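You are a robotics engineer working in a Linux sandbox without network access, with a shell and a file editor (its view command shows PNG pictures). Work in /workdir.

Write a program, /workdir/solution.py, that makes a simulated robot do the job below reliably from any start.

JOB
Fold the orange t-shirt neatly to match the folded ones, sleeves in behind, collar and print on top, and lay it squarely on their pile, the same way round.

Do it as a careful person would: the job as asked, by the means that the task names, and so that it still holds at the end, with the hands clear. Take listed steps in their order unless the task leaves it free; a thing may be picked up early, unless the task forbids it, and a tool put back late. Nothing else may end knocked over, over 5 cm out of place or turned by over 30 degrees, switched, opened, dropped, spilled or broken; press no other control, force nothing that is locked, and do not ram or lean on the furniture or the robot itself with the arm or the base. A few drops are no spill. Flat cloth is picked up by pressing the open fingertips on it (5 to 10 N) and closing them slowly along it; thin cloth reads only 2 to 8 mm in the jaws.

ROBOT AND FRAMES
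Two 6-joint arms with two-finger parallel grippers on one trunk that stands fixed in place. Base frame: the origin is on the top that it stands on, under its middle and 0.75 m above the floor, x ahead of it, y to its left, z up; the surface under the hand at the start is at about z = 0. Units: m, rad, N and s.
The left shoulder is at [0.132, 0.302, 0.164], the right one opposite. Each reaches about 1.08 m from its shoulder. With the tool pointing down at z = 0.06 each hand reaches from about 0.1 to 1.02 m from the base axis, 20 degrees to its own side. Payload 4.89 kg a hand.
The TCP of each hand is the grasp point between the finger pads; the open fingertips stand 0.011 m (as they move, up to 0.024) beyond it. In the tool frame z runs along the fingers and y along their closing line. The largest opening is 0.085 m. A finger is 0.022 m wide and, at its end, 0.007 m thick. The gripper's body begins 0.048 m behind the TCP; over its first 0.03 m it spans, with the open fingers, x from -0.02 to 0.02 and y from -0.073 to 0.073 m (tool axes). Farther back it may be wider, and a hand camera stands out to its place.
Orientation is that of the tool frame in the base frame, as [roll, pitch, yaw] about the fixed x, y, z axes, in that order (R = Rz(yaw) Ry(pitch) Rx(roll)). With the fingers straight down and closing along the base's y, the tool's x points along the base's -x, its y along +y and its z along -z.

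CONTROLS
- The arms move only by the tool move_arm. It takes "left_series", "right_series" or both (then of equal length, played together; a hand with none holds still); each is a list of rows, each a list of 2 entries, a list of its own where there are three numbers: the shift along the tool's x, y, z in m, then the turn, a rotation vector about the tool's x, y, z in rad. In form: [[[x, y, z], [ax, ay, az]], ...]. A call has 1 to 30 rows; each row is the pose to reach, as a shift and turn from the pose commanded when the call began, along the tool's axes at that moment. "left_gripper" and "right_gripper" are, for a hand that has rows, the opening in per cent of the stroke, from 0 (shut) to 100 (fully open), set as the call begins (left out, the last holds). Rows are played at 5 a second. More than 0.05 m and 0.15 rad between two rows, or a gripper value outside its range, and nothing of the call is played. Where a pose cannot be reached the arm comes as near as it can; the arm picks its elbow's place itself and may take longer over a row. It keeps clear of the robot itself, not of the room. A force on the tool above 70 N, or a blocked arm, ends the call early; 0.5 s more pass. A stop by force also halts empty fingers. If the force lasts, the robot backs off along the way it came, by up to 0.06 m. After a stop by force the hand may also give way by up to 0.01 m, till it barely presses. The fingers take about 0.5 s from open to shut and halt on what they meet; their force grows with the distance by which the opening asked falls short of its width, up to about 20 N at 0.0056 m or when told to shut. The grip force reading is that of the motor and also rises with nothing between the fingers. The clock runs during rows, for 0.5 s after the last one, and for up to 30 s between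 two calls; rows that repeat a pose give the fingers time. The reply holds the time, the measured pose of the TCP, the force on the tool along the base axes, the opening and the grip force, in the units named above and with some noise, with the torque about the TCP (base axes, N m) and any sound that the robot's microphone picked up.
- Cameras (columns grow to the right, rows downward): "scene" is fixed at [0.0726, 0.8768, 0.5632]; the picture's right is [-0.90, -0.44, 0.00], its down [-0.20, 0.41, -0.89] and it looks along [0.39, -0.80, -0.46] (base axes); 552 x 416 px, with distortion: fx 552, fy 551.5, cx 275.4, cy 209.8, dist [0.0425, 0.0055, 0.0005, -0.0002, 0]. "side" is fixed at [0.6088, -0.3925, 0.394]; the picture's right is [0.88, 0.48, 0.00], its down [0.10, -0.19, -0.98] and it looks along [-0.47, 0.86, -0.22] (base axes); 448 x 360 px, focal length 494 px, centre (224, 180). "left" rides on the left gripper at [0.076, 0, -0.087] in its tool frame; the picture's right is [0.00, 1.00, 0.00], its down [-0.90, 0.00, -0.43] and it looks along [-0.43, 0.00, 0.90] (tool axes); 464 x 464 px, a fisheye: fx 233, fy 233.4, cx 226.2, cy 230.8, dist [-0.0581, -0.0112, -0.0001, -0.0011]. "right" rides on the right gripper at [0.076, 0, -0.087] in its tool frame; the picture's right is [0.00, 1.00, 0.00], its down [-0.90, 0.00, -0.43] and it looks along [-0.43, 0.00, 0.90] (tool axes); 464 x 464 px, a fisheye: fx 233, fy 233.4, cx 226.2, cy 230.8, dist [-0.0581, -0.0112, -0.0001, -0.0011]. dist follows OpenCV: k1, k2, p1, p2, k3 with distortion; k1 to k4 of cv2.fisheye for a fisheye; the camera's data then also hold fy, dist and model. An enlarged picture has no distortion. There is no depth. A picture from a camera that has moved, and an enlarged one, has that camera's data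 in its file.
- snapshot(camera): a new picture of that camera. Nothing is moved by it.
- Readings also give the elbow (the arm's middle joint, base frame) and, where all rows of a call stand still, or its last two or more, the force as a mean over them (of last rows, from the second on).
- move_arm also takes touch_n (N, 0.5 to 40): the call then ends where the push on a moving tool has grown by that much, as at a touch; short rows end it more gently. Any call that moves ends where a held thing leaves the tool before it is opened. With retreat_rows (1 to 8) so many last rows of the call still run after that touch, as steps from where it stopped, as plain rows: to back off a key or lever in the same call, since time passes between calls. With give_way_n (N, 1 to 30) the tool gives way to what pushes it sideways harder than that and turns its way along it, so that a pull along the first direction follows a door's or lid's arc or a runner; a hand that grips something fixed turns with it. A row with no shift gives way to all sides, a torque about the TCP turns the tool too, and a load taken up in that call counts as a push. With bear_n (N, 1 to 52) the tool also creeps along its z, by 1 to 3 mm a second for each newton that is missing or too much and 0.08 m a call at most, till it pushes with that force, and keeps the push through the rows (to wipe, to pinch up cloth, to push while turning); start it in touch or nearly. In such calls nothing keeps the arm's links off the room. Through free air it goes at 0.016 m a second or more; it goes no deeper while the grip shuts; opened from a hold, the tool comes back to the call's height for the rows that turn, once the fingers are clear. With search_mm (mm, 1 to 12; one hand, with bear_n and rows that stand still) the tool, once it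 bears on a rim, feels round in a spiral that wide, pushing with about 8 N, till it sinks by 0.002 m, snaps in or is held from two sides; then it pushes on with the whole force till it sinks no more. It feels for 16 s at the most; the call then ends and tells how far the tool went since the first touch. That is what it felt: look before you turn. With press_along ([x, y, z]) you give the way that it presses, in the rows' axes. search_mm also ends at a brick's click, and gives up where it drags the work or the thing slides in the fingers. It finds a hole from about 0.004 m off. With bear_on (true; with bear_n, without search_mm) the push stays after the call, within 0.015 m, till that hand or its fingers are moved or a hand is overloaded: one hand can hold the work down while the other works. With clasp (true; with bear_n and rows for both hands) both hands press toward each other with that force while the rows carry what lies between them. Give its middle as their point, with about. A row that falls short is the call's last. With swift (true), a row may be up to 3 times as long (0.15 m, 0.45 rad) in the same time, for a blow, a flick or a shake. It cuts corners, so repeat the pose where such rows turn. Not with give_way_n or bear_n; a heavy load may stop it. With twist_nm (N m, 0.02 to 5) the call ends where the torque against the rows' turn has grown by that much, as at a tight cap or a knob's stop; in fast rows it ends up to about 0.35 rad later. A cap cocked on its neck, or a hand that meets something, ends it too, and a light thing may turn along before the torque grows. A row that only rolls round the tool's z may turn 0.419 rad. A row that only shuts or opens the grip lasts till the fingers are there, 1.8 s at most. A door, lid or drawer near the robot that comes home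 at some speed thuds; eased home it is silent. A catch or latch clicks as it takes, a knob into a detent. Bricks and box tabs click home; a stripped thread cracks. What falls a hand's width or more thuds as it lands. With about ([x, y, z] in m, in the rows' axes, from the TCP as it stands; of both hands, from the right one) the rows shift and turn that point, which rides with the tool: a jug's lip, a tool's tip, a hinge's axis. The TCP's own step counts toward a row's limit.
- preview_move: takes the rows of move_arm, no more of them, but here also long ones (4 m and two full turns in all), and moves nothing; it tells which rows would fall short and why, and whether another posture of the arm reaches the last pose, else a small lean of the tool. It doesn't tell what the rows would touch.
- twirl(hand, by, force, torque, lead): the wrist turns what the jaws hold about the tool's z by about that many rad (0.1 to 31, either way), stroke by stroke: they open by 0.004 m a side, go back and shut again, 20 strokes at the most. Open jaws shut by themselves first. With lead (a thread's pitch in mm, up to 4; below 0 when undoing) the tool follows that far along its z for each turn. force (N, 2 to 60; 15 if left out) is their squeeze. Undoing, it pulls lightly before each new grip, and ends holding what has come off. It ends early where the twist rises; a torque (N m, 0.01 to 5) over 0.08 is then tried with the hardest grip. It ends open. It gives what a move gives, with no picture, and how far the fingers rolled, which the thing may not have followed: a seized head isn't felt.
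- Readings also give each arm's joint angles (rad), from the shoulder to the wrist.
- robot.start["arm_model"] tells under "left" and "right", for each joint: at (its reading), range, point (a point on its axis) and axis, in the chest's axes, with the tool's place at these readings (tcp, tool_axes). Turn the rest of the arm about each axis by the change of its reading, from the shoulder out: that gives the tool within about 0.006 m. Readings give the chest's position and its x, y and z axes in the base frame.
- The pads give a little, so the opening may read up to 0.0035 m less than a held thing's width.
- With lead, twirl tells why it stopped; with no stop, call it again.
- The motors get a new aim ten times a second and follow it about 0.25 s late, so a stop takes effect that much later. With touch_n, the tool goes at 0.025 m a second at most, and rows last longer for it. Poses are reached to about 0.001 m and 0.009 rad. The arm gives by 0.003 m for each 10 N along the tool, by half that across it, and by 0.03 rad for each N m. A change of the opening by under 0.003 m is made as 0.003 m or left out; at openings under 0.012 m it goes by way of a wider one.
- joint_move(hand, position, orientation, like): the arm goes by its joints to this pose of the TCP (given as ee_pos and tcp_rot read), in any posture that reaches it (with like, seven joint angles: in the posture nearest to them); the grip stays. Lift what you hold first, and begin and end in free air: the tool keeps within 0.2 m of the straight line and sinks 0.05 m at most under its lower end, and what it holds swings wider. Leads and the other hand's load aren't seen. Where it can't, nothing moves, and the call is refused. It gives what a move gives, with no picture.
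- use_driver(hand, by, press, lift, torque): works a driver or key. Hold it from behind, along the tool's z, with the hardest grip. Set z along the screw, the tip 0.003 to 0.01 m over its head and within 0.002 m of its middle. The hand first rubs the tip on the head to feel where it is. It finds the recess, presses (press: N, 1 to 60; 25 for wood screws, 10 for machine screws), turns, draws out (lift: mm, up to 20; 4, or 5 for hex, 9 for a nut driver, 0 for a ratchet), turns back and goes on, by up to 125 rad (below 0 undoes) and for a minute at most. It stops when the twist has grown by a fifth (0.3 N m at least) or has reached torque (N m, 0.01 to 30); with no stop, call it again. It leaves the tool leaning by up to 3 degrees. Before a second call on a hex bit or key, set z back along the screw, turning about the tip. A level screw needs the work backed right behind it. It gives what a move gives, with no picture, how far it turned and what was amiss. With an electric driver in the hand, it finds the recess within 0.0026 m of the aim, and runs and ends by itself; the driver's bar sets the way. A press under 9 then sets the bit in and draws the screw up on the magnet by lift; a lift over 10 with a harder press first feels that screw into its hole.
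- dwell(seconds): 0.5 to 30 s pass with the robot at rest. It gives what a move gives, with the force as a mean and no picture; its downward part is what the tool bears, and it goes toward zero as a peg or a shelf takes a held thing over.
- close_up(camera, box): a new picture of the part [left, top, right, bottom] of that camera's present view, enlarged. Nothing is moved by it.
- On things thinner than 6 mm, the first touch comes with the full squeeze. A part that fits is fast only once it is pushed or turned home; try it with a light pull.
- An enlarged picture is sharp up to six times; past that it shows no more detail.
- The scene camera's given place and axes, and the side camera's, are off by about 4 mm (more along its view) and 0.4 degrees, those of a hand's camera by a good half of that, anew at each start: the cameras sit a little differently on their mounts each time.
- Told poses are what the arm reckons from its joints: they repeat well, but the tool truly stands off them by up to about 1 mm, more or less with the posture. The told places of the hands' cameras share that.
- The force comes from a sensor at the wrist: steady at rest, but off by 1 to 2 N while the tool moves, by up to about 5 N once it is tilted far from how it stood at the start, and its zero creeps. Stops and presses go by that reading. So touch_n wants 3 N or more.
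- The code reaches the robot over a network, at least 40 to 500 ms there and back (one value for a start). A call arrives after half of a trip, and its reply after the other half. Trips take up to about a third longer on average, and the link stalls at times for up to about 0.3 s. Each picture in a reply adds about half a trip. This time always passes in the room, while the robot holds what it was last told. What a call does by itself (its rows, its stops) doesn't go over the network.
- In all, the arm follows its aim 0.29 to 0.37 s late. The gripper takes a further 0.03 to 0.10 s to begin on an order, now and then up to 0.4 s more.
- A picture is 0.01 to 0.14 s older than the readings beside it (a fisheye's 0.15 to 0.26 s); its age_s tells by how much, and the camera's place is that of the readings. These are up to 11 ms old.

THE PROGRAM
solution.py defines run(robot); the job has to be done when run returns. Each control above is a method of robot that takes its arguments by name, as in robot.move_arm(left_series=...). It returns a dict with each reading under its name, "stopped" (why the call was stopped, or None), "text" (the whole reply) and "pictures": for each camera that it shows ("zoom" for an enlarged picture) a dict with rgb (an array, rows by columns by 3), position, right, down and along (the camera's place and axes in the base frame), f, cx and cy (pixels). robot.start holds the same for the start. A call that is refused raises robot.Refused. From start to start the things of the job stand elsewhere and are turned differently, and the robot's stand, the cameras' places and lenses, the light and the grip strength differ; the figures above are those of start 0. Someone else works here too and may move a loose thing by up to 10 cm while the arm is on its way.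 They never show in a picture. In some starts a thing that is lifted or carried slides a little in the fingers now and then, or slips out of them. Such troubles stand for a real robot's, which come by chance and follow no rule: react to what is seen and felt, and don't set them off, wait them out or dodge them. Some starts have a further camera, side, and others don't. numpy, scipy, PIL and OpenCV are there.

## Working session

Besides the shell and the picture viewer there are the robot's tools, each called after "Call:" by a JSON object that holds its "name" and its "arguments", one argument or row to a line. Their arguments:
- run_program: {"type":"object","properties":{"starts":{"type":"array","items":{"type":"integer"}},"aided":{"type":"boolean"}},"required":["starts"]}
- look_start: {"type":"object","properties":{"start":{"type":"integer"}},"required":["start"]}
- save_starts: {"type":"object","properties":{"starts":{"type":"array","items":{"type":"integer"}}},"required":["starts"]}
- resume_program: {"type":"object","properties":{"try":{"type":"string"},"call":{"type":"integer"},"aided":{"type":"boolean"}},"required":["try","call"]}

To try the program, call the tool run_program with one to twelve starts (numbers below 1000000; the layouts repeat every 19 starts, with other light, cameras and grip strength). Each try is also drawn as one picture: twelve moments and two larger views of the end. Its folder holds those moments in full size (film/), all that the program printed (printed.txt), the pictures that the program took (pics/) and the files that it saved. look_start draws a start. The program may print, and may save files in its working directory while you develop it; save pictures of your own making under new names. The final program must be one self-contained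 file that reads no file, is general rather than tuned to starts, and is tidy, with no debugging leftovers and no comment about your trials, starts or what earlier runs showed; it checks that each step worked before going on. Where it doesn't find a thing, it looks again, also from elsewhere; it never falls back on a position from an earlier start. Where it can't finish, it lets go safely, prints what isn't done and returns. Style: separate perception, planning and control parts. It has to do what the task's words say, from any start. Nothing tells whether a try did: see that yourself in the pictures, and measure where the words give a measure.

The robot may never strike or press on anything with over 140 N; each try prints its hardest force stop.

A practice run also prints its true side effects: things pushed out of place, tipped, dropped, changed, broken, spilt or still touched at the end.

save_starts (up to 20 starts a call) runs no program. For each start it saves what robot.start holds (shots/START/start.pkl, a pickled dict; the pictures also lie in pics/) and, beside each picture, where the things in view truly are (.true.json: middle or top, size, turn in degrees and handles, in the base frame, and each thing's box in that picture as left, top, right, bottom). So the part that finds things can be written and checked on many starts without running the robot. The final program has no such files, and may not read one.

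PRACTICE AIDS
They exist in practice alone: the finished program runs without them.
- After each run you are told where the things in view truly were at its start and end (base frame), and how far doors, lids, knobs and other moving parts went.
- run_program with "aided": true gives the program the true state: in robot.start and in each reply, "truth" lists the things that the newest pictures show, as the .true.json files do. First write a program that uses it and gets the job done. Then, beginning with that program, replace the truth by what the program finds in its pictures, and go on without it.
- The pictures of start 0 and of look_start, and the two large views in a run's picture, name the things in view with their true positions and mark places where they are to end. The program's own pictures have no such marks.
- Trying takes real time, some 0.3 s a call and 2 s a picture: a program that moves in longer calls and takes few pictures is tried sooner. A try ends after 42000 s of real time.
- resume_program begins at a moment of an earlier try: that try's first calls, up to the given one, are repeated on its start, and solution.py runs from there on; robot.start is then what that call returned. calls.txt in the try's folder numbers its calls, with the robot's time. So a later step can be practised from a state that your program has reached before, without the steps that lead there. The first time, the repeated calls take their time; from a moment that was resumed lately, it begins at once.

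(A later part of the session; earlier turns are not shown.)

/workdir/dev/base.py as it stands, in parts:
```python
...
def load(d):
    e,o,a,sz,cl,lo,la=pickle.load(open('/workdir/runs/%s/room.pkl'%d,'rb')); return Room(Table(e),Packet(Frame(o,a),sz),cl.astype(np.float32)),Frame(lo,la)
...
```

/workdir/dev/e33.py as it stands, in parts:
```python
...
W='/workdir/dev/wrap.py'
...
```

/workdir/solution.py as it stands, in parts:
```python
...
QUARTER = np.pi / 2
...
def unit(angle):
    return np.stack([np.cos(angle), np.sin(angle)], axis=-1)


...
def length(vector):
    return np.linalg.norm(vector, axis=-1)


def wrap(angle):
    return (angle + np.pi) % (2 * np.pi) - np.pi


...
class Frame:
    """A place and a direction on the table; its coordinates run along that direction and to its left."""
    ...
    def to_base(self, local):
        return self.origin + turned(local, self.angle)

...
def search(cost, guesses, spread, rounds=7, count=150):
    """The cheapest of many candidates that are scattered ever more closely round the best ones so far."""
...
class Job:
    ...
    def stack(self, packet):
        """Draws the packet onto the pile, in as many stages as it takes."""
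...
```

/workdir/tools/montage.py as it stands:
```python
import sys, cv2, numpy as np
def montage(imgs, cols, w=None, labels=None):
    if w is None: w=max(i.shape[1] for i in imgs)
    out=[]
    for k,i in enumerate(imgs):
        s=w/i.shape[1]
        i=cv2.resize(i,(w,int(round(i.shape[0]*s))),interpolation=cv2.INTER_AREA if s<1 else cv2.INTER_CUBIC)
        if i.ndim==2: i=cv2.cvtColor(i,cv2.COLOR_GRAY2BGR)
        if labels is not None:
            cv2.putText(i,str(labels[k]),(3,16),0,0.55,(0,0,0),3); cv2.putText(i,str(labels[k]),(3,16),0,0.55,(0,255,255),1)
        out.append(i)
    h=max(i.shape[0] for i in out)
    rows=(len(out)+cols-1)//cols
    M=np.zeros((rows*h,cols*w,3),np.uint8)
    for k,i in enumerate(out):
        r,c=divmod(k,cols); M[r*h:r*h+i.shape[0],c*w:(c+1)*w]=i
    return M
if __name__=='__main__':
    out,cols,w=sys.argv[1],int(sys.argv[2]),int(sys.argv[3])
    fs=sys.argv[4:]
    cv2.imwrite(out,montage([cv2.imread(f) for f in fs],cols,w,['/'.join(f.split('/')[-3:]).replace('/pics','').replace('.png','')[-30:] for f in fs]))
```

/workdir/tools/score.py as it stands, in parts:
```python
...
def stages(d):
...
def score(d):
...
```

View /workdir/viz/a.png

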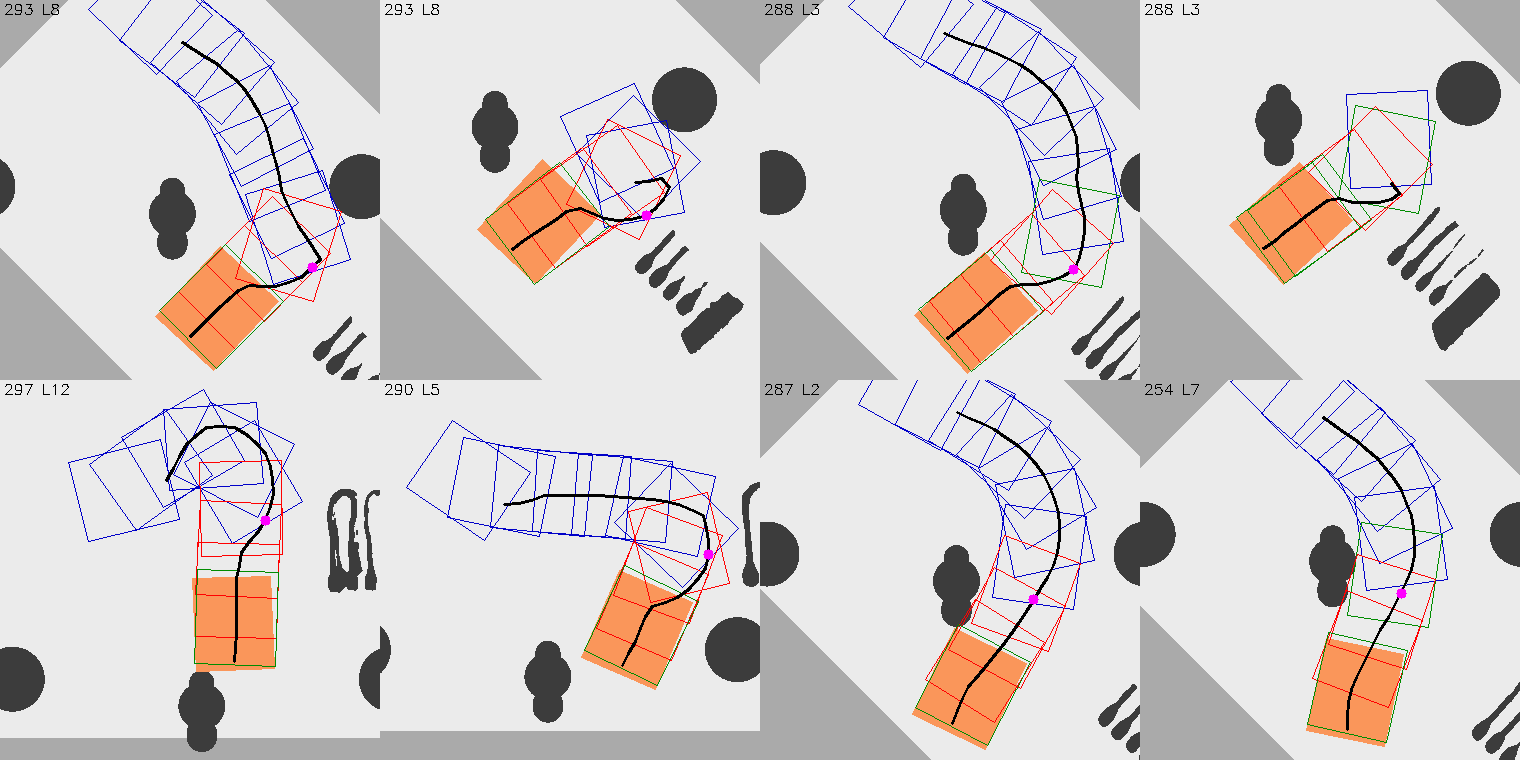

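```bash
cd /workdir; export OMP_NUM_THREADS=1 OPENBLAS_NUM_THREADS=1; sed -n 91p runs/024_start293/calls.txt | cut -c1-200
cat > dev/t43.py <<'EOF'
exec(open('/workdir/tools/score.py').read().split("if __name__")[0])
DATA=[]
for p in sorted(glob.glob('/workdir/runs/02[0234]_start*')):
    d=p.split('/')[-1]; txt=open(p+'/log.txt').read()
    if d in('024_start299','024_start298','024_start289'): continue
    try: r=score(d)
    except Exception as e: print(d,'err',e); continue
    if not r or r['match']<0.6: continue
    if 'left the tool' in txt.split('STEP plan_tow',1)[1]: continue
    S=stages(d); H=[s for s in S if s[0]=='plan_half_fold' and s[2]]; W=[s for s in S if s[0]=='plan_tow']
    src=[H[-2][2]]+[s[2] for s in W[:-1]]; pile=H[-1][2]
    if any(s is None for s in src): continue
    G={'__name__':'x'}; code=open(p+'/solution.py').read().split('# ---- development wrapper')[0]; exec(code,G)
    room,_=load(d); R=G['Room'](G['Table'](room.table.edges),G['Packet'](G['Frame'](pile.frame.origin,pile.frame.angle),pile.size),room.clutter)
    ends=[W[k][2].frame for k in range(len(src)-1)]+[Frame(pile.frame.to_base(r['shift']),pile.frame.angle+np.radians(r['angle']))]
    segs=txt.split('STEP plan_tow')[1:]; segs=[s for s in segs if re.search(r'gripper=0.0',s)]
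    for k,(pk,end) in enumerate(zip(src,ends)):
        m=G['plan_tow'](G['Packet'](G['Frame'](pk.frame.origin,pk.frame.angle),pk.size),R)
        rel=re.findall(r'[lr] \[(\S+), (\S+), (\S+)\] o=0\.00',segs[k])[-1]; rel=np.array(list(map(float,rel)))
        T=min((o[0] for o in m.options),key=lambda T:length(T[-1,:2]-rel[:2]))
        if length(T[-1,:2]-rel[:2])>0.01: print(d,k,'no match'); continue
        DATA.append(dict(run=d,leg=k,last=k==len(src)-1,T=T,a0=pk.frame.angle+np.pi,a1=end.angle+np.pi,c1=end.origin,size=pk.size,pile=(pile.frame.origin,pile.frame.angle,pile.size)))
pickle.dump(DATA,open('/workdir/dev/tows.pkl','wb')); print(len(DATA))
EOF
python dev/t43.py
cat > dev/t44.py <<'EOF'
exec(open('/workdir/dev/base.py').read())
D=pickle.load(open('/workdir/dev/tows.pkl','rb'))
def sim(T,a0,L0,L1,k):
    T=np.stack([np.interp(np.linspace(0,len(T)-1,6*len(T)),np.arange(len(T)),c) for c in T.T],1); a=T[0,3]-QUARTER+wrap(a0-T[0,3]+QUARTER); A=[a]
    for p,q in zip(T,T[1:]):
        d=q[:2]-p[:2]; L=np.interp(p[2],(0.045,0.115),(L0,L1)); a=a+(d@unit(a+QUARTER))/L+k*length(d)*(q[3]-QUARTER-a); A.append(a)
    return np.array(A)
def res(x): return np.array([np.degrees(wrap(sim(d['T'],d['a0'],*x)[-1]-d['a1'])) for d in D])
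if __name__=='__main__':
  for name,f,x0 in (('L',lambda x:(x[0],x[0],0),[0.14]),('L0L1',lambda x:(x[0],x[1],0),[0.14,0.14]),('Lk',lambda x:(x[0],x[0],x[1]),[0.14,1]),('all',lambda x:x,[0.14,0.14,1])):
    r=optimize.least_squares(lambda x:res(f(x)),x0,loss='soft_l1',f_scale=3); e=res(f(r.x)); last=np.array([d['last'] for d in D]); print(name,r.x,'rms last %.1f first %.1f'%(np.sqrt(np.mean(e[last]**2)),np.sqrt(np.mean(e[~last]**2))))
  for d,x in zip(D,e):
    P=Frame(*d['pile'][:2]); print('%s L%d%s e%+.0f got%+.0f;'%(d['run'][9:],int(d['run'][9:])%19,'' if d['last'] else '*',x,np.degrees(wrap(d['a1']-(d['T'][-1,3]-QUARTER if not d['last'] else P.angle+np.pi)))),end=' ')
EOF
python dev/t44.py
```

```text
91 241.1 s move_arm
020_start118 0 no match
023_start270 1 no match
39
L [0.15] rms last 5.1 first 2.8
L0L1 [0.151 0.15 ] rms last 5.1 first 2.8
Lk [ 0.145 -1.587] rms last 5.1 first 2.7
all [ 0.139  0.125 -6.638] rms last 5.0 first 2.9
112 L17 e+11 got-11; 121 L7 e+4 got-4; 85 L9 e-8 got+7; 88 L12 e+4 got-4; 95 L0 e+4 got-6; 152 L0 e+0 got+1; 153 L1 e+4 got-2; 156 L4* e+6 got-3; 156 L4 e-4 got+5; 174 L3* e-1 got+3; 174 L3 e-5 got+8; 179 L8* e+1 got-0; 179 L8 e+2 got+4; 181 L10 e-2 got+4; 197 L7 e-6 got+5; 226 L17 e-2 got+4; 247 L0 e+2 got-1; 250 L3* e-1 got+4; 250 L3 e-9 got+13; 254 L7 e-4 got+3; 259 L12 e+0 got+4; 261 L14 e+1 got+1; 268 L2 e-3 got+3; 270 L4* e+2 got+1; 274 L8* e+2 got-1; 274 L8 e-5 got+10; 283 L17 e+4 got-2; 284 L18 e-1 got+3; 285 L0 e-5 got+1; 287 L2 e-3 got+3; 288 L3* e-1 got+4; 288 L3 e-5 got+2; 290 L5 e+3 got-6; 293 L8* e-5 got+5; 293 L8 e-11 got-1; 294 L9 e-2 got+3; 297 L12 e+8 got-6; 300 L15* e+1 got+2; 300 L15 e+3 got-1; 
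```

```bash
cd /workdir; export OMP_NUM_THREADS=1 OPENBLAS_NUM_THREADS=1; python tools/seq.py 280 5 024_start285:6-9,12 024_start287:6-9,12 024_start290:14-17,19 024_start294:20-23,25 024_start298:6-9,12; grep -h 'FOUND\|TRUTH\|PAT' runs/024_start298/log.txt | tail -5 | cut -c1-60,150-220; awk '/^PAT/{f=1} f' runs/024_start298/log.txt | grep 'n=4\|n=5' | cut -c1-100 | head -6
```

```text
FOUND v10 #85 c=[0.135, -0.212] area=0.039 span=0.269 unseen
TRUTH c [0.131, -0.209, 0.058] own [[0.229, -0.194, 0.052], 5, 0.049] open 0.25 top 0.087
PAT
FOUND v11 #104 c=[0.135, -0.213] area=0.039 span=0.270 unsee
TRUTH c [0.131, -0.209, 0.058] own [[0.229, -0.194, 0.052], 5, 0.049] open 0.25 top 0.087
  #91 t=191.2 (2s) n=5 r [0.006, -0.202, 0.163] o=0.0708 F=[-0.4, -0.4, -0.4]  NOTE right hand out o
  #100 t=199.2 (2s) n=4 r [0.014, -0.196, 0.154] o=0.0708 F=[-0.8, -0.2, -1.0]  NOTE right hand out 
  #102 t=200.9 (2s) n=5 r [0.016, -0.195, 0.152] o=0.0708 F=[-0.6, 0.0, -0.6]  NOTE right hand out o
```

View /workdir/viz/a.png

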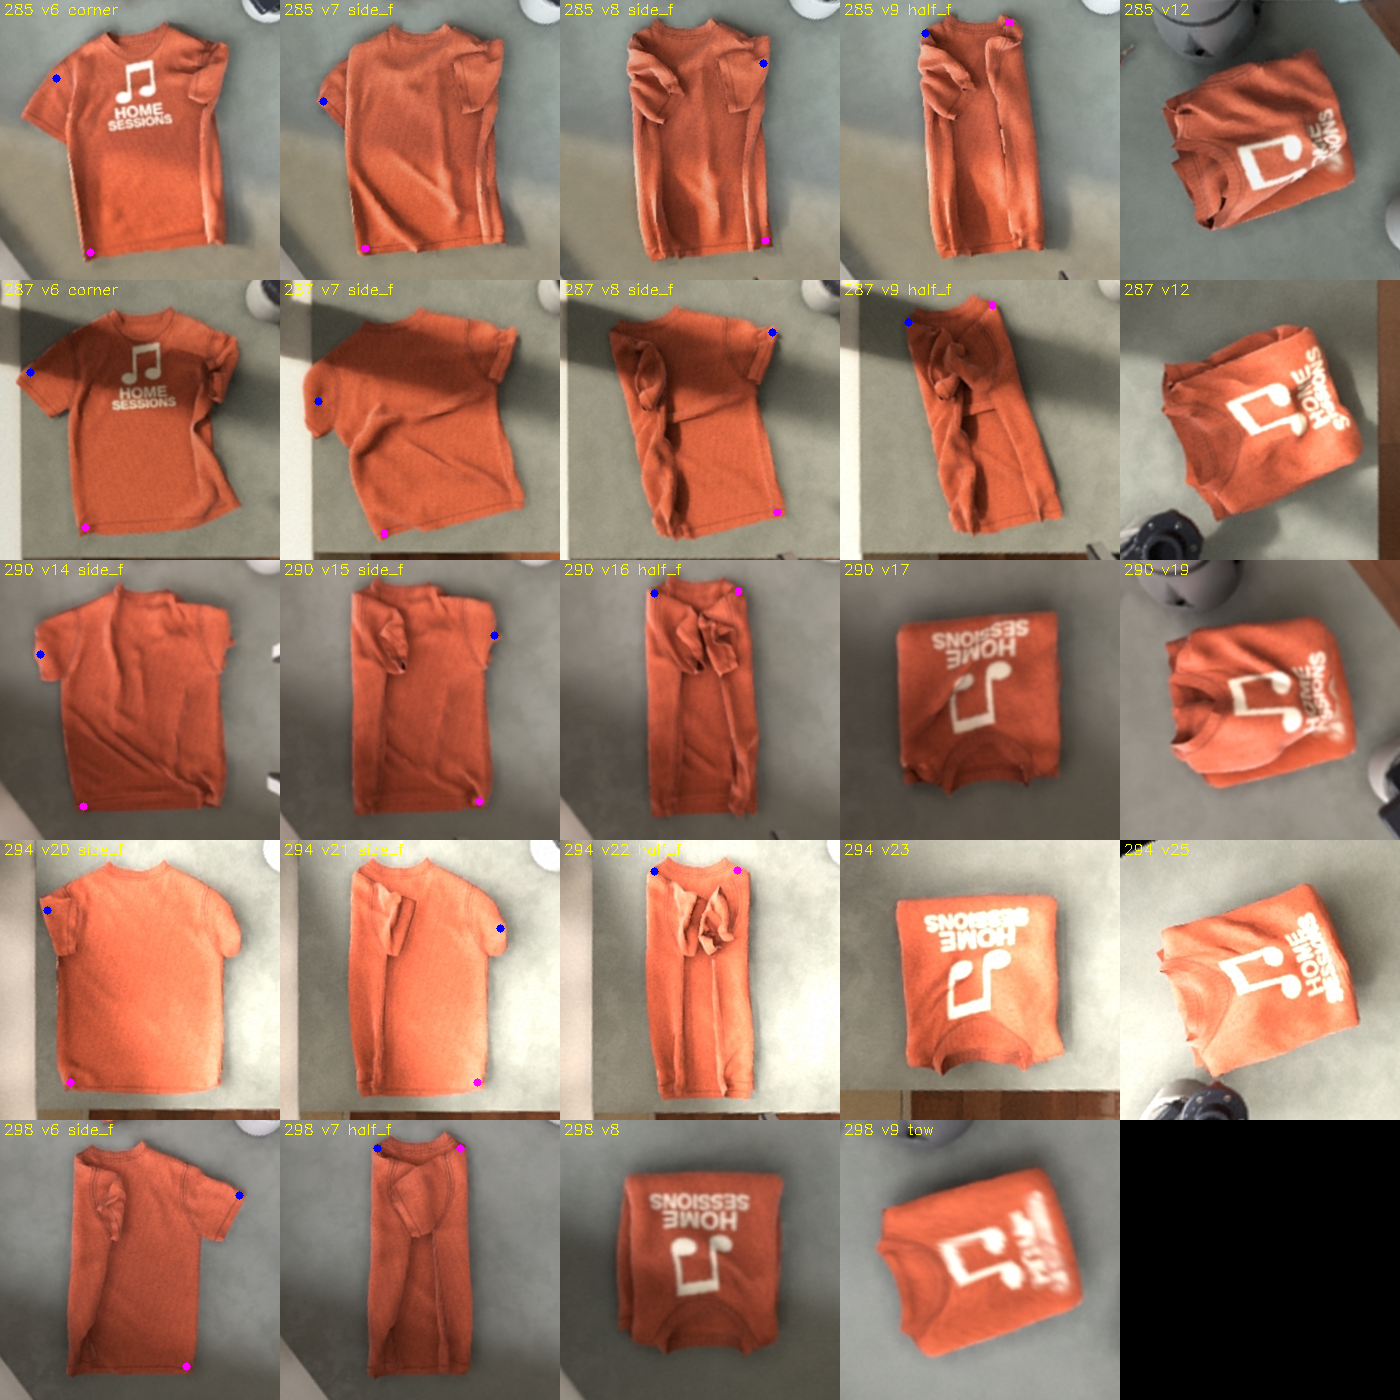

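```bash
cd /workdir; ls; ls runs; cat build.sh; wc -l src/*; cat src/0_head.py src/1_perception.py
```

```text
build.sh
dev
pics
runs
shots
solution.py
src
src_022
src_023
start0
tools
viz
002_start4
003_start4
004_start0
005_start0
005_start17
005_start4
006_start0
007_start0
007_start12
007_start16
007_start5
008_start0
008_start12
008_start13
008_start16
008_start19
008_start24
008_start31
008_start32
008_start35
008_start38
008_start43
008_start5
009_start38
010_start38
011_start38
012_start38
013_start38
014_start38
015_start0
015_start1
015_start2
015_start3
015_start4
015_start5
015_start6
015_start7
015_start8
015_start9
016_start10
016_start11
016_start12
016_start13
016_start14
016_start15
016_start16
016_start17
016_start18
017_start0
018_start57
018_start58
018_start60
018_start62
018_start63
018_start64
018_start65
018_start69
018_start70
018_start72
018_start73
018_start74
019_start0
019_start1
020_start105
020_start112
020_start118
020_start120
020_start121
020_start127
020_start84
020_start85
020_start88
020_start91
020_start95
020_start98
021_start0
021_start1
021_start5
022_start152
022_start153
022_start156
022_start174
022_start179
022_start181
022_start197
022_start203
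022_start206
022_start221
022_start224
022_start226
023_start247
023_start250
023_start254
023_start258
023_start259
023_start261
023_start268
023_start270
023_start274
023_start281
023_start283
023_start284
024_start285
024_start287
024_start288
024_start289
024_start290
024_start292
024_start293
024_start294
024_start297
024_start298
024_start299
024_start300
#!/bin/bash
# usage: build.sh [dev [extra file]]
cd /workdir; cat src/[0-9]_*.py > solution.py
[ "$1" = dev ] && cat dev/wrap.py $2 >> solution.py
python -c "import ast;ast.parse(open('solution.py').read())"; wc -l solution.py
  201 src/0_head.py
  332 src/1_perception.py
  482 src/2_planning.py
  363 src/3_control.py
 1378 total
"""Fold the orange t-shirt like the folded ones and lay it on their pile.

The shirt is drawn out of its heap, spread face down in a free lane of the table, folded in from both sides
and then in half, and drawn by its fold onto the pile. Every step starts from a new picture.

A hand's pose is (x, y, z, yaw, lean x, lean y). At yaw 0 the fingers close along y and the camera rides on
the -x side. The lean is how far the wrist is tipped away from above the fingertips, in rad.
"""

import contextlib
import itertools
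from dataclasses import dataclass

import cv2
import numpy as np
from scipy import ndimage, optimize
from scipy.spatial.transform import Rotation


class Trouble(Exception):
    """A step did not work out; the message says what is amiss."""


class Missed(Trouble):
    """The cloth was not there to be taken where it had been seen, and nothing was done with it."""


# ======================================================================================================
# Geometry of the robot and the shirt
# ======================================================================================================

UP = np.array([0.0, 0.0, 1.0])
FINGERS_DOWN = np.diag([-1.0, 1.0, -1.0])
QUARTER = np.pi / 2

HANDS = ("left", "right")
OTHER = {"left": "right", "right": "left"}
SIDE = {"left": 1.0, "right": -1.0}
SHOULDER = {hand: np.array([0.06, 0.42 * SIDE[hand], 0.164]) for hand in HANDS}
UPPER_ARM, FOREARM, WRIST_OFFSET, WRIST_LINK, TOOL_LENGTH = 0.425, 0.392, 0.134, 0.1, 0.242
STROKE, CLOSED_TIPS = 0.085, 0.024
CAMERA_PLACE = np.array([0.076, 0.0, -0.087])
CAMERA_AXIS = np.array([-0.43, 0.0, 0.903])

# The balls that stand for each link, from the arm's foot to its wrist: their number and their radius, and
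# the berth that the robot keeps between them and its other parts.
LINK_BALLS = (3, 4, 9, 4, 9, 4, 3, 4)
LINK_RADII = np.repeat((0.072, 0.06, 0.052, 0.06, 0.042, 0.042, 0.042, 0.042), LINK_BALLS)
LINK_BERTHS = np.repeat((0.02, 0.024, 0.02, 0.008, 0.02, 0.03, 0.006, 0.003), (3, 4, 13, 6, 1, 2, 4, 7))
# Balls for the gripper and its camera: x, y, z in the tool frame, how y follows the opening, and radius.
GRIPPER = np.array(
    [[0.0, side * y, z, side * follow, radius] for side in (-1, 1) for y, z, follow, radius in
     ((0.004, 0.006, 0.5, 0.014), (0.006, -0.014, 0.5, 0.016), (0.016, -0.04, 0.43, 0.019),
      (0.036, -0.066, 0.17, 0.022), (0.015, -0.08, 0.0, 0.03))]
    + [[0.04, 0.0, -0.11, 0.0, 0.022], [0.078, 0.0, -0.097, 0.0, 0.026]])
BALL_RADII = np.append(LINK_RADII, GRIPPER[:, 4])
BERTH_RADII = np.append(LINK_RADII + LINK_BERTHS, GRIPPER[:, 4])
NEAR_BALLS, ARM_BALLS, WRIST_BALLS = slice(0, 16), slice(7, None), slice(29, None)

# The post between the arms, its foot and its bracket, as capsules: two ends and a radius.
POST = (((-0.007, 0.0, 0.1), (-0.217, 0.0, 1.0), 0.018),
        ((0.0, 0.0, 0.0), (0.0, 0.0, 0.025), 0.052),
        ((0.052, 0.0, 0.095), (-0.03, 0.0, 0.095), 0.028),
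        ((-0.06, 0.0, 0.1), (-0.068, 0.0, 0.1), 0.034))

# The window stands this far beyond the table's edge, and its handle within these heights.
WINDOW_SETBACK, HANDLE_SETBACK, HANDLE_HEIGHTS = 0.125, 0.072, (0.29, 0.46)

# Half of the flat shirt's outline without the sleeves: along from the hem, and across from the middle.
HEM_HALF, BODY_LENGTH, ARMPIT = 0.155, 0.435, 0.255
BODY_SIDE = ((0.0, HEM_HALF), (ARMPIT, 0.16))
SHOULDER_LINE = ((0.435, 0.055), (0.403, 0.125))
SLEEVE_MIDDLE, SLEEVE_END = 0.315, 0.215
FOLD_LINE, SHOULDER_PINCH, HEAP_SPAN = 0.092, 0.075, 0.26
PRINT_MIDDLE, PRINT_SIZE, PACKET_SIZE = (0.285, 0.0), np.array([0.14, 0.09]), (0.215, 0.18)
# Heights at which the outlines show.
FLAT_LEVEL, PACKET_LEVEL, PILE_LEVEL, STACKED_LEVEL = 0.004, 0.012, 0.032, 0.05


def unit(angle):
    return np.stack([np.cos(angle), np.sin(angle)], axis=-1)


def heading(vector):
    return np.arctan2(vector[..., 1], vector[..., 0])


def length(vector):
    return np.linalg.norm(vector, axis=-1)


def wrap(angle):
    return (angle + np.pi) % (2 * np.pi) - np.pi


def turned(points, angle):
    points = np.asarray(points, float)
    return points[..., :1] * unit(angle) + points[..., 1:] * unit(angle + QUARTER)


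def shortfall(value, wanted):
    return np.maximum(wanted - value, 0.0)


@dataclass
class Frame:
    """A place and a direction on the table; its coordinates run along that direction and to its left."""

    origin: np.ndarray
    angle: float

    def to_base(self, local):
        return self.origin + turned(local, self.angle)

    def to_local(self, points):
        return turned(points - self.origin, -self.angle)

    def pose(self, along, across, z, yaw=0.0, lean=(0.0, 0.0)):
        return np.array([*self.to_base((along, across)), z, self.angle + yaw, *turned(lean, self.angle)])


@dataclass
class Packet:
    """A folded shirt: its frame lies in its middle and points to its collar."""

    frame: Frame
    size: np.ndarray

    def corners(self, grow=0.0):
        return self.frame.to_base(np.array([(1, 1), (-1, 1), (-1, -1), (1, -1)]) * (self.size / 2 + grow))


def tool_axes(poses):
    """Rotation matrices of the tool for poses of any leading shape."""
    flat = poses.reshape(-1, 6)
    zero = np.zeros(len(flat))
    lean = Rotation.from_rotvec(np.stack([-flat[:, 5], flat[:, 4], zero], axis=-1))
    yaw = Rotation.from_rotvec(np.stack([zero, zero, flat[:, 3]], axis=-1))
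    return ((lean * yaw).as_matrix() @ FINGERS_DOWN).reshape(poses.shape[:-1] + (3, 3))


def fingertip_reach(opening, lean):
    """How far the lowest edge of the fingertips lies under the TCP."""
    beyond = np.sqrt(0.057 ** 2 - (opening / 2 - 0.005) ** 2) - 0.033
    return beyond * np.cos(lean) + 0.011 * np.sin(lean)


def swing_to(hand, places):
    """The direction from a shoulder to these places. An arm gets behind itself by way of the robot's middle."""
    middle = -SIDE[hand] * QUARTER / 2
    return middle + wrap(heading(places[..., :2] - SHOULDER[hand][:2]) - middle)


def arm_balls(hand, poses, opening=0.045):
    """Centres of the balls that stand for an arm at these poses, and how far it is from its joints' limits."""
    side, shoulder = SIDE[hand], SHOULDER[hand]
    tcp, axes = poses[..., :3], tool_axes(poses)
    fingers = axes[..., 2]
    wrist = tcp - TOOL_LENGTH * fingers
    span = length((wrist - shoulder)[..., :2])
    swing = swing_to(hand, wrist) + side * np.arcsin(WRIST_OFFSET / np.maximum(span, WRIST_OFFSET))
    out = np.stack([np.cos(swing), np.sin(swing), 0 * swing], axis=-1)
    inward = side * np.cross(out, UP)

    def raised(angle):
        return np.cos(angle)[..., None] * out + np.sin(angle)[..., None] * UP

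    knuckle = wrist - WRIST_LINK * raised(np.arctan2((fingers * out).sum(-1), -fingers[..., 2]))
    ahead, above = ((knuckle - shoulder) * out).sum(-1), knuckle[..., 2] - shoulder[2]
    reach = np.hypot(ahead, above)
    bend = np.clip((UPPER_ARM ** 2 + reach ** 2 - FOREARM ** 2) / (2 * UPPER_ARM * reach), -1, 1)
    elbow = shoulder + UPPER_ARM * raised(np.arctan2(above, ahead) + np.arccos(bend))
    forearm_end, shoulder = knuckle - WRIST_OFFSET * inward, shoulder + 0 * out
    ends = ((shoulder - 0.13 * UP, shoulder + 0.01 * UP), (shoulder, shoulder + 0.15 * inward),
            (shoulder + 0.138 * inward, elbow + 0.138 * inward), (elbow + 0.15 * inward, elbow),
            (elbow + 0.007 * inward, forearm_end + 0.007 * inward), (forearm_end - 0.01 * inward, knuckle),
            (1.15 * knuckle - 0.15 * wrist, wrist), (wrist - 0.015 * fingers, tcp - 0.11 * fingers))
    links = [np.linspace(first, last, count, axis=-2) for (first, last), count in zip(ends, LINK_BALLS)]
    gripper = GRIPPER[:, :3] + opening * np.outer(GRIPPER[:, 3], (0, 1, 0))
    gripper = tcp[..., None, :] + gripper @ np.swapaxes(axes, -1, -2)
    roll = np.abs(swing - poses[..., 3])
    slack = np.min([0.83 - reach, reach - 0.11, span - 0.13, 0.15 * (3.05 - roll)], axis=0)
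    return np.concatenate(links + [gripper], axis=-2), slack


def post_gap(points):
    gaps = []
    for first, last, radius in POST:
        axis, offset = np.subtract(last, first), points - first
        along = np.clip(offset @ axis / (axis @ axis), 0, 1)
        gaps.append(length(offset - along[..., None] * axis) - radius)
    return np.min(gaps, axis=0)


def ball_gap(centres, radii, other_centres, other_radii):
    """The least gap between two sets of balls."""
    a, b = centres.astype(np.float32), other_centres.astype(np.float32)
    squares = (a * a).sum(-1)[..., None] + (b * b).sum(-1)[..., None, :] - 2 * a @ np.swapaxes(b, -1, -2)
    return (np.sqrt(np.maximum(squares, 0)) - (radii[:, None] + other_radii).astype(np.float32)).min(axis=(-1, -2))


# ======================================================================================================
# Perception
# ======================================================================================================

CELL, MAP_CORNER, MAP_CELLS = 0.002, np.array([-0.55, -0.6]), 700
MAP = MAP_CORNER + CELL * np.dstack(np.meshgrid(np.arange(MAP_CELLS), np.arange(MAP_CELLS)))
FIELD_OF_VIEW = 1.03
FLAT, NEARLY_FLAT = 0.028, 0.05
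POST_BALLS = np.concatenate([np.linspace((*first, radius), (*last, radius), count)
                             for (first, last, radius), count in zip(POST, (50, 1, 5, 1))])


def sample(image, points):
    """The values of a map at these places."""
    cells = (points - MAP_CORNER) / CELL
    return ndimage.map_coordinates(image, [cells[..., 1], cells[..., 0]], order=1, mode="nearest")


def morph(mask, operation, radius):
    kernel = cv2.getStructuringElement(cv2.MORPH_ELLIPSE, (2 * round(radius / CELL) + 1,) * 2)
    return cv2.morphologyEx(mask.astype(np.uint8), operation, kernel).astype(bool)


def distance_from(mask):
    """A map of the distance from a region, negative inside it."""
    outside, inside = (cv2.distanceTransform(part.astype(np.uint8), cv2.DIST_L2, 5) for part in (~mask, mask))
    return CELL * np.where(mask, 0.5 - inside, outside - 0.5)


def box_distance(local, size):
    excess = np.abs(local) - size / 2
    return length(np.maximum(excess, 0)) + np.minimum(excess.max(-1), 0)


def hidden(camera, points, balls, radii):
    """Which points lie behind a ball as the camera sees them."""
    rays, offsets = points - camera[..., None, :], balls - camera[..., None, :]
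    along = (rays / length(rays)[..., None]) @ np.swapaxes(offsets, -1, -2)
    tangent = (offsets ** 2).sum(-1) - radii ** 2
    return (along > np.sqrt(np.where(tangent > 0, tangent, np.inf))[..., None, :]).any(-1)


class View:
    """A hand camera's picture, redrawn from straight above as a map of a level plane."""

    def __init__(self, picture, arms, height):
        camera, self.level = np.asarray(picture["position"]), height
        self.backdrop = camera[:2] + (MAP - camera[:2]) * camera[2] / (camera[2] - height)
        points = np.dstack([MAP, np.full(MAP.shape[:2], height)])
        axes = np.array([picture["right"], picture["down"], picture["along"]])
        x, y, z = np.moveaxis((points - camera) @ axes.T, -1, 0)
        radius = np.hypot(x, y) + 1e-9
        angle = np.arctan2(radius, z)
        scale = angle * np.polyval([*picture["dist"][::-1], 1.0], angle ** 2) / radius
        column, row = picture["cx"] + picture["f"] * scale * x, picture["cy"] + picture["fy"] * scale * y
        rgb = cv2.GaussianBlur(picture["rgb"].astype(np.float32), (0, 0), 0.7)
        self.rgb = cv2.remap(rgb, column.astype(np.float32), row.astype(np.float32), cv2.INTER_LINEAR)
        self.redness = (self.rgb[..., 0] - self.rgb[..., 1]) / (self.rgb[..., 0] + self.rgb[..., 1] + 10)

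        balls = np.concatenate([*arms, POST_BALLS[:, :3]])
        radii = 1.08 * np.concatenate([BALL_RADII, BALL_RADII, POST_BALLS[:, 3]])
        covered = hidden(camera, points[2::4, 2::4].reshape(-1, 3), balls, radii).reshape(MAP_CELLS // 4, -1)
        in_picture = (np.minimum(column, row) > 0) & (column < rgb.shape[1] - 1) & (row < rgb.shape[0] - 1)
        self.seen = (angle < FIELD_OF_VIEW) & in_picture & ~covered.repeat(4, 0).repeat(4, 1)


class Table:
    """The table's edges, each as (outward direction, distance from the origin, whether a sill adjoins it)."""

    def __init__(self, edges):
        self.edges = edges

    def inside(self, points, sill=0.0):
        depths = [edge + sill * has_sill - points @ outward for outward, edge, has_sill in self.edges]
        return np.min(depths + [np.ones(points.shape[:-1])], axis=0)

    def drawn_in(self, place, margin):
        for outward, edge, _ in self.edges:
            place = place - outward * shortfall(edge - place @ outward, margin)
        return place

    def window_gap(self, points):
        low, high = HANDLE_HEIGHTS
        off_handle = np.maximum(low - points[..., 2], points[..., 2] - high)
        setback = np.interp(off_handle, (0.0, 0.06), (HANDLE_SETBACK, WINDOW_SETBACK))
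        gaps = [edge + setback - points[..., :2] @ outward for outward, edge, has_sill in self.edges if has_sill]
        return np.min(gaps + [np.ones(points.shape[:-1])], axis=0)


def table_direction(views):
    """The direction of the longest straight line on which the table's grey gives way to the floor's brown."""
    places, normals = [], []
    for view in views:
        floor = cv2.GaussianBlur(np.clip(view.redness, 0.05, 0.18), (0, 0), 2.5)
        slope = np.dstack(np.gradient(floor)[::-1])
        edge = (length(slope) > 0.012) & morph(view.seen, cv2.MORPH_ERODE, 0.012)
        places.append(MAP[edge])
        normals.append(heading(slope[edge]))
    places, normals = np.concatenate(places), np.concatenate(normals)

    def support(angle):
        offsets = places[np.abs(wrap(normals - angle)) < 0.2] @ unit(angle)
        return (np.histogram(offsets, np.arange(0.0, 1.0, 0.004))[0].astype(float) ** 2).sum()

    return max(np.radians(np.arange(0, 360, 0.5)), key=support)


def find_edge(views, angle):
    """The nearest long, straight edge of the table in this direction, or None. The floor is redder than the
    table; the sill is brighter and less green, which tells its edge from that of a patch of sunlight."""
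    distances, across = np.arange(0.06, 0.95, CELL), np.arange(-0.8, 0.8, 0.005)
    points = turned(np.dstack(np.meshgrid(distances, across)), angle)
    on_map = (np.abs(points - MAP.mean((0, 1))) < CELL * MAP_CELLS / 2).all(-1)
    floor, sill = False, False
    for view in views:
        red, green, blue = np.log(cv2.GaussianBlur(view.rgb, (0, 0), 1.5) + 6).transpose(2, 0, 1)
        values = np.array([sample(image, points) for image in (view.redness, green, green - (red + blue) / 2)])
        seen = on_map & (sample(view.seen.astype(np.float32), points) > 0.99)
        usable = np.roll(seen, -4, -1) & np.roll(seen & (values[0] < 0.09), 4, -1)
        steps = usable * (np.roll(values, -4, -1) - np.roll(values, 4, -1))
        redder, brighter, greener = ndimage.uniform_filter1d(steps, 16, axis=1)
        floor = floor | (usable & (redder > 0.07) & (brighter < 0))
        sill = sill | (usable & (brighter > 0.15) & (greener < -0.008))
    floor, sill = (ndimage.grey_opening(ndimage.grey_closing(votes, (9, 1)), (40, 1), mode="constant").sum(0)
                   for votes in (floor, sill))
    support = np.maximum(floor, sill)
    if support.max() < 64:
        return None
    first = np.argmax(support >= 64)
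    near = slice(max(first - 4, 0), first + 12)
    weight = np.maximum(support[near] - 0.5 * support[near].max(), 0)
    return unit(angle), np.average(distances[near], weights=weight), bool(sill[near].max() > floor[near].max())


def find_table(views):
    direction = table_direction(views)
    edges = [find_edge(views, direction + quarter * QUARTER) for quarter in range(4)]
    return Table([edge for edge in edges if edge is not None])


class Cloth:
    """One connected piece of orange cloth in a view, with the white print that shows on it."""

    def __init__(self, contour, pale, view):
        self.mask = cv2.fillPoly(np.zeros(pale.shape, np.uint8), [contour], 1).astype(bool)
        self.seen, self.level = view.seen, view.level
        self.outline = MAP_CORNER + CELL * contour[:, 0]
        self.centre = MAP[self.mask].mean(0)
        self.area = self.mask.sum() * CELL ** 2
        self.span = 2 * CELL * cv2.minEnclosingCircle(contour)[1]
        self.unseen = 1 - view.seen[morph(self.mask, cv2.MORPH_DILATE, 0.006) & ~self.mask].mean()
        self.white = MAP[morph(self.mask, cv2.MORPH_ERODE, 0.006) & pale & view.seen]

    def farthest(self, angle):
        return self.outline[np.argmax(self.outline @ unit(angle))]

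    def surroundings(self, margin):
        return np.array([self.farthest(angle) + margin * unit(angle) for angle in np.arange(16) * np.pi / 8])


def redder_than_table(view, table):
    grey = view.redness[view.seen & (table.inside(view.backdrop) > 0) & (view.redness < 0.12)]
    return view.redness - (np.median(grey) if len(grey) else 0.0)


def cloth_colours(view, table):
    """Where the view shows orange cloth on the table or its sill, with its sheen and glare, and where the view is
    pale. Light bleaches the cloth, so bright places need less redness."""
    on_top, on_top_or_sill = (view.seen & (table.inside(view.backdrop, sill) > 0.004) for sill in (0.0, 0.1))
    red, redness = view.rgb[..., 0], redder_than_table(view, table)
    pale = redness < np.interp(red, (228, 252), (0.19, 0.07))
    bright = np.percentile(np.append(red[on_top & (redness > 0.19)], 255), 80)
    sheen = redness > np.interp(red / bright, (0.85, 1.0), (0.19, 0.09))
    orange = (sheen | ~pale) & (on_top | (on_top_or_sill & (redness > 0.14)))
    glare = ndimage.label((red > max(235, 0.96 * red.max())) & ~orange)[0]
    orange |= (glare > 0) & ~np.isin(glare, glare[distance_from(orange) > 0.06])
    return morph(morph(orange, cv2.MORPH_CLOSE, 0.008), cv2.MORPH_OPEN, 0.004), pale


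def find_cloths(view, table, without=None):
    mask, pale = cloth_colours(view, table)
    if without is not None:
        mask &= box_distance(without.frame.to_local(MAP), without.size) > 0.01
    contours = cv2.findContours(mask.astype(np.uint8), cv2.RETR_EXTERNAL, cv2.CHAIN_APPROX_NONE)[0]
    return [Cloth(contour, pale, view) for contour in contours if cv2.contourArea(contour) * CELL ** 2 > 0.012]


def find_clutter(views, table, cloths):
    """A map of the red and green things on the table other than the cloths."""
    clutter = np.zeros(MAP.shape[:2], bool)
    for view in views:
        red_or_green = np.abs(redder_than_table(view, table)) > 0.1
        clutter |= red_or_green & morph(view.seen, cv2.MORPH_ERODE, 0.02) & (table.inside(MAP) > 0.03)
    for cloth in cloths:
        clutter &= distance_from(cloth.mask) > 0.04
    return clutter


def has_moved(cloth, view, table, place):
    """Whether the cloth's edge around a place is no longer where it was."""
    around = view.seen & cloth.seen & (length(MAP - place) < 0.07)
    changed = around & (cloth_colours(view, table)[0] != cloth.mask)
    return morph(changed, cv2.MORPH_OPEN, 0.012).any()


def fit_packet(cloth, expected=None):
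    """The rectangle that a folded shirt makes, or None. Where no heading is expected, its collar is taken to
    be on the short side away from its print."""
    _, size, degrees = cv2.minAreaRect((1000 * cloth.outline).astype(np.float32))
    angles = np.radians(degrees) + QUARTER * np.arange(4)
    if len(cloth.white) * CELL ** 2 < 0.0015:
        return None
    if expected is None:
        angles, expected = angles[int(size[1] > size[0])::2], heading(cloth.centre - cloth.white.mean(0))
    guess = [*cloth.centre, angles[np.argmax(np.cos(angles - expected))], *PACKET_SIZE]
    fit = optimize.least_squares(lambda box: box_distance(Frame(box[:2], box[2]).to_local(cloth.outline), box[3:]),
                                 guess, loss="soft_l1", f_scale=0.002)
    if np.median(np.abs(fit.fun)) > 0.004 or np.abs(fit.x[3:] - PACKET_SIZE).max() > 0.04:
        return None
    return Packet(Frame(fit.x[:2], wrap(fit.x[2])), fit.x[3:])


def find_cuff(heap):
    """The middle of a heap, and the direction in which a cuff sticks out of its bulk."""
    bulk = morph(heap.mask, cv2.MORPH_OPEN, 0.056)
    if not bulk.any():
        return heap.centre, 0.0
    middle, beyond = MAP[bulk].mean(0), np.maximum(distance_from(bulk)[heap.mask], 0)
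    directions = heading(MAP[heap.mask] - middle)
    angles = np.radians(np.arange(0, 360, 2))
    weights = [beyond @ np.exp(-(wrap(directions - angle) / 0.35) ** 2) for angle in angles]
    return middle, angles[np.argmax(weights)]


def shirt_outline(folded):
    """Points on the outline of the shirt without its sleeves, with the given sides (+1, -1) folded in. While one
    side lies open, that one tells where the middle is, and the fold is left out."""
    points = []
    for side in (1, -1):
        lines = [((0.0, 0.0), (0.0, HEM_HALF)), BODY_SIDE, SHOULDER_LINE]
        if side in folded:
            lines = [((0.0, 0.0), (0.0, FOLD_LINE - 0.015)), (SHOULDER_LINE[0], (0.425, 0.07))]
            lines += [((0.0, FOLD_LINE), (0.4, FOLD_LINE))] * (-side in folded)
        points += [np.linspace(a, b, round(length(np.subtract(b, a)) / 0.012)) * (1, side) for a, b in lines]
    return np.concatenate(points)


def fit_shirt(cloth, guess=None, folded=()):
    """The frame of the spread shirt, from its hem toward its collar, and how far the outline is off at worst."""
    distance, outline = distance_from(cloth.mask), shirt_outline(folded)
    angles = np.radians(np.arange(0, 360, 20)) if guess is None else [guess.angle]
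    starts = [[*(cloth.centre - 0.225 * unit(angle)), angle] for angle in angles]
    starts += [] if guess is None else [[*guess.origin, guess.angle]]
    fits = [optimize.least_squares(lambda pose: sample(distance, Frame(pose[:2], pose[2]).to_base(outline)), start,
                                   loss="soft_l1", f_scale=0.004, x_scale=(1, 1, 5), diff_step=1e-4) for start in starts]
    best = min(fits, key=lambda fit: fit.cost)
    return Frame(best.x[:2], wrap(best.x[2])), np.percentile(np.abs(best.fun), 96)


def find_lie(cloth, expected):
    """The frame of a shirt that may lie any way round, and its misfit. A rumpled shirt looks much the same from
    both ends, so the expected frame stands unless another fits well."""
    near, anywhere = fit_shirt(cloth, expected), fit_shirt(cloth)
    return anywhere if near[1] > NEARLY_FLAT or anywhere[1] < min(FLAT, near[1] - 0.002) else near


def lie_apart(frame, other):
    """How far hem or collar of a spread shirt would have to go from one frame to the other."""
    ends = ((0.0, 0.0), (BODY_LENGTH, 0.0))
    return length(frame.to_base(ends) - other.to_base(ends)).max()


def is_face_up(cloth, frame):
    on_chest = box_distance(frame.to_local(cloth.white) - PRINT_MIDDLE, PRINT_SIZE) < 0
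    return on_chest.sum() * CELL ** 2 > 0.0032


def hem_corners(cloth, frame):
    """The left and the right end of the spread shirt's hem."""
    return np.array([cloth.farthest(frame.angle + np.pi - side * QUARTER / 2) for side in (1, -1)])


def find_hem(cloth):
    """The two ends of a straight edge that is as long as the hem and square to its sides, or None.
    Seen from that edge into the cloth, the left end comes first."""
    if cloth.area < 0.068:
        return None
    run = np.concatenate([[0], np.cumsum(length(np.diff(cloth.outline, axis=0)))])
    outline = np.stack([np.interp(np.arange(0, run[-1], 0.004), run, axis) for axis in cloth.outline.T], axis=-1)
    if cv2.contourArea(outline.astype(np.float32), oriented=True) < 0:
        outline = outline[::-1]
    turn = wrap(heading(np.roll(outline, -12, 0) - outline) - heading(outline - np.roll(outline, 12, 0)))
    corners = np.flatnonzero((turn == ndimage.maximum_filter1d(turn, 25, mode="wrap")) & (turn > 0.85))
    best, least = None, 0.075
    for first, last in zip(corners, np.roll(corners, -1)):
        chord = outline[last] - outline[first]
        frame = Frame(outline[first] + chord / 2, heading(chord) + QUARTER)
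        local, count = frame.to_local(np.roll(outline, -first, 0)), (last - first) % len(outline)
        sides = local.take([-15, -30, count + 15, count + 30], axis=0, mode="wrap")
        square = np.array([(0.06, 1), (0.12, 1), (0.06, -1), (0.12, -1)]) * (1, length(chord) / 2)
        misfit = 0.6 * abs(length(chord) - 2 * HEM_HALF) + np.abs(local[:count + 1, 0]).max() + length(sides - square).mean()
        if misfit < least:
            best, least = outline[[first, last]], misfit
    return best


def side_edges(cloth, frame, side):
    """The hem's corner and the sleeve's end on one side of the spread shirt, in its frame."""
    outline = frame.to_local(cloth.outline)
    corner = outline[np.argmax(outline @ (-1, side))] + (0.012, 0.0)
    sleeve = outline[np.abs(outline[:, 0] - SLEEVE_MIDDLE) < 0.025]
    return [corner, sleeve[np.argmax(side * sleeve[:, 1])]]


def overhangs(cloth, frame, side):
    """Where cloth sticks out beyond the fold line of one side: at most one place on each half, in its frame."""
    outline = frame.to_local(cloth.outline)
    beyond = outline[(side * outline[:, 1] > FOLD_LINE + 0.018) & (outline[:, 0] < 0.38)]
    if not len(beyond):
        return []
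    farthest = beyond[np.argmax(side * beyond[:, 1])]
    others = beyond[np.abs(beyond[:, 0] - farthest[0]) > 0.2]
    return [farthest] + ([others[np.argmax(side * others[:, 1])]] if len(others) else [])


def shoulder_edges(cloth, frame):
    """The upper edge of the narrow-folded shirt on both sides of its collar, in its frame."""
    outline = frame.to_local(cloth.outline)
    return [(outline[np.abs(outline[:, 1] - across) < 0.004, 0].max(initial=0.38), across)
            for across in (SHOULDER_PINCH, -SHOULDER_PINCH)]
```

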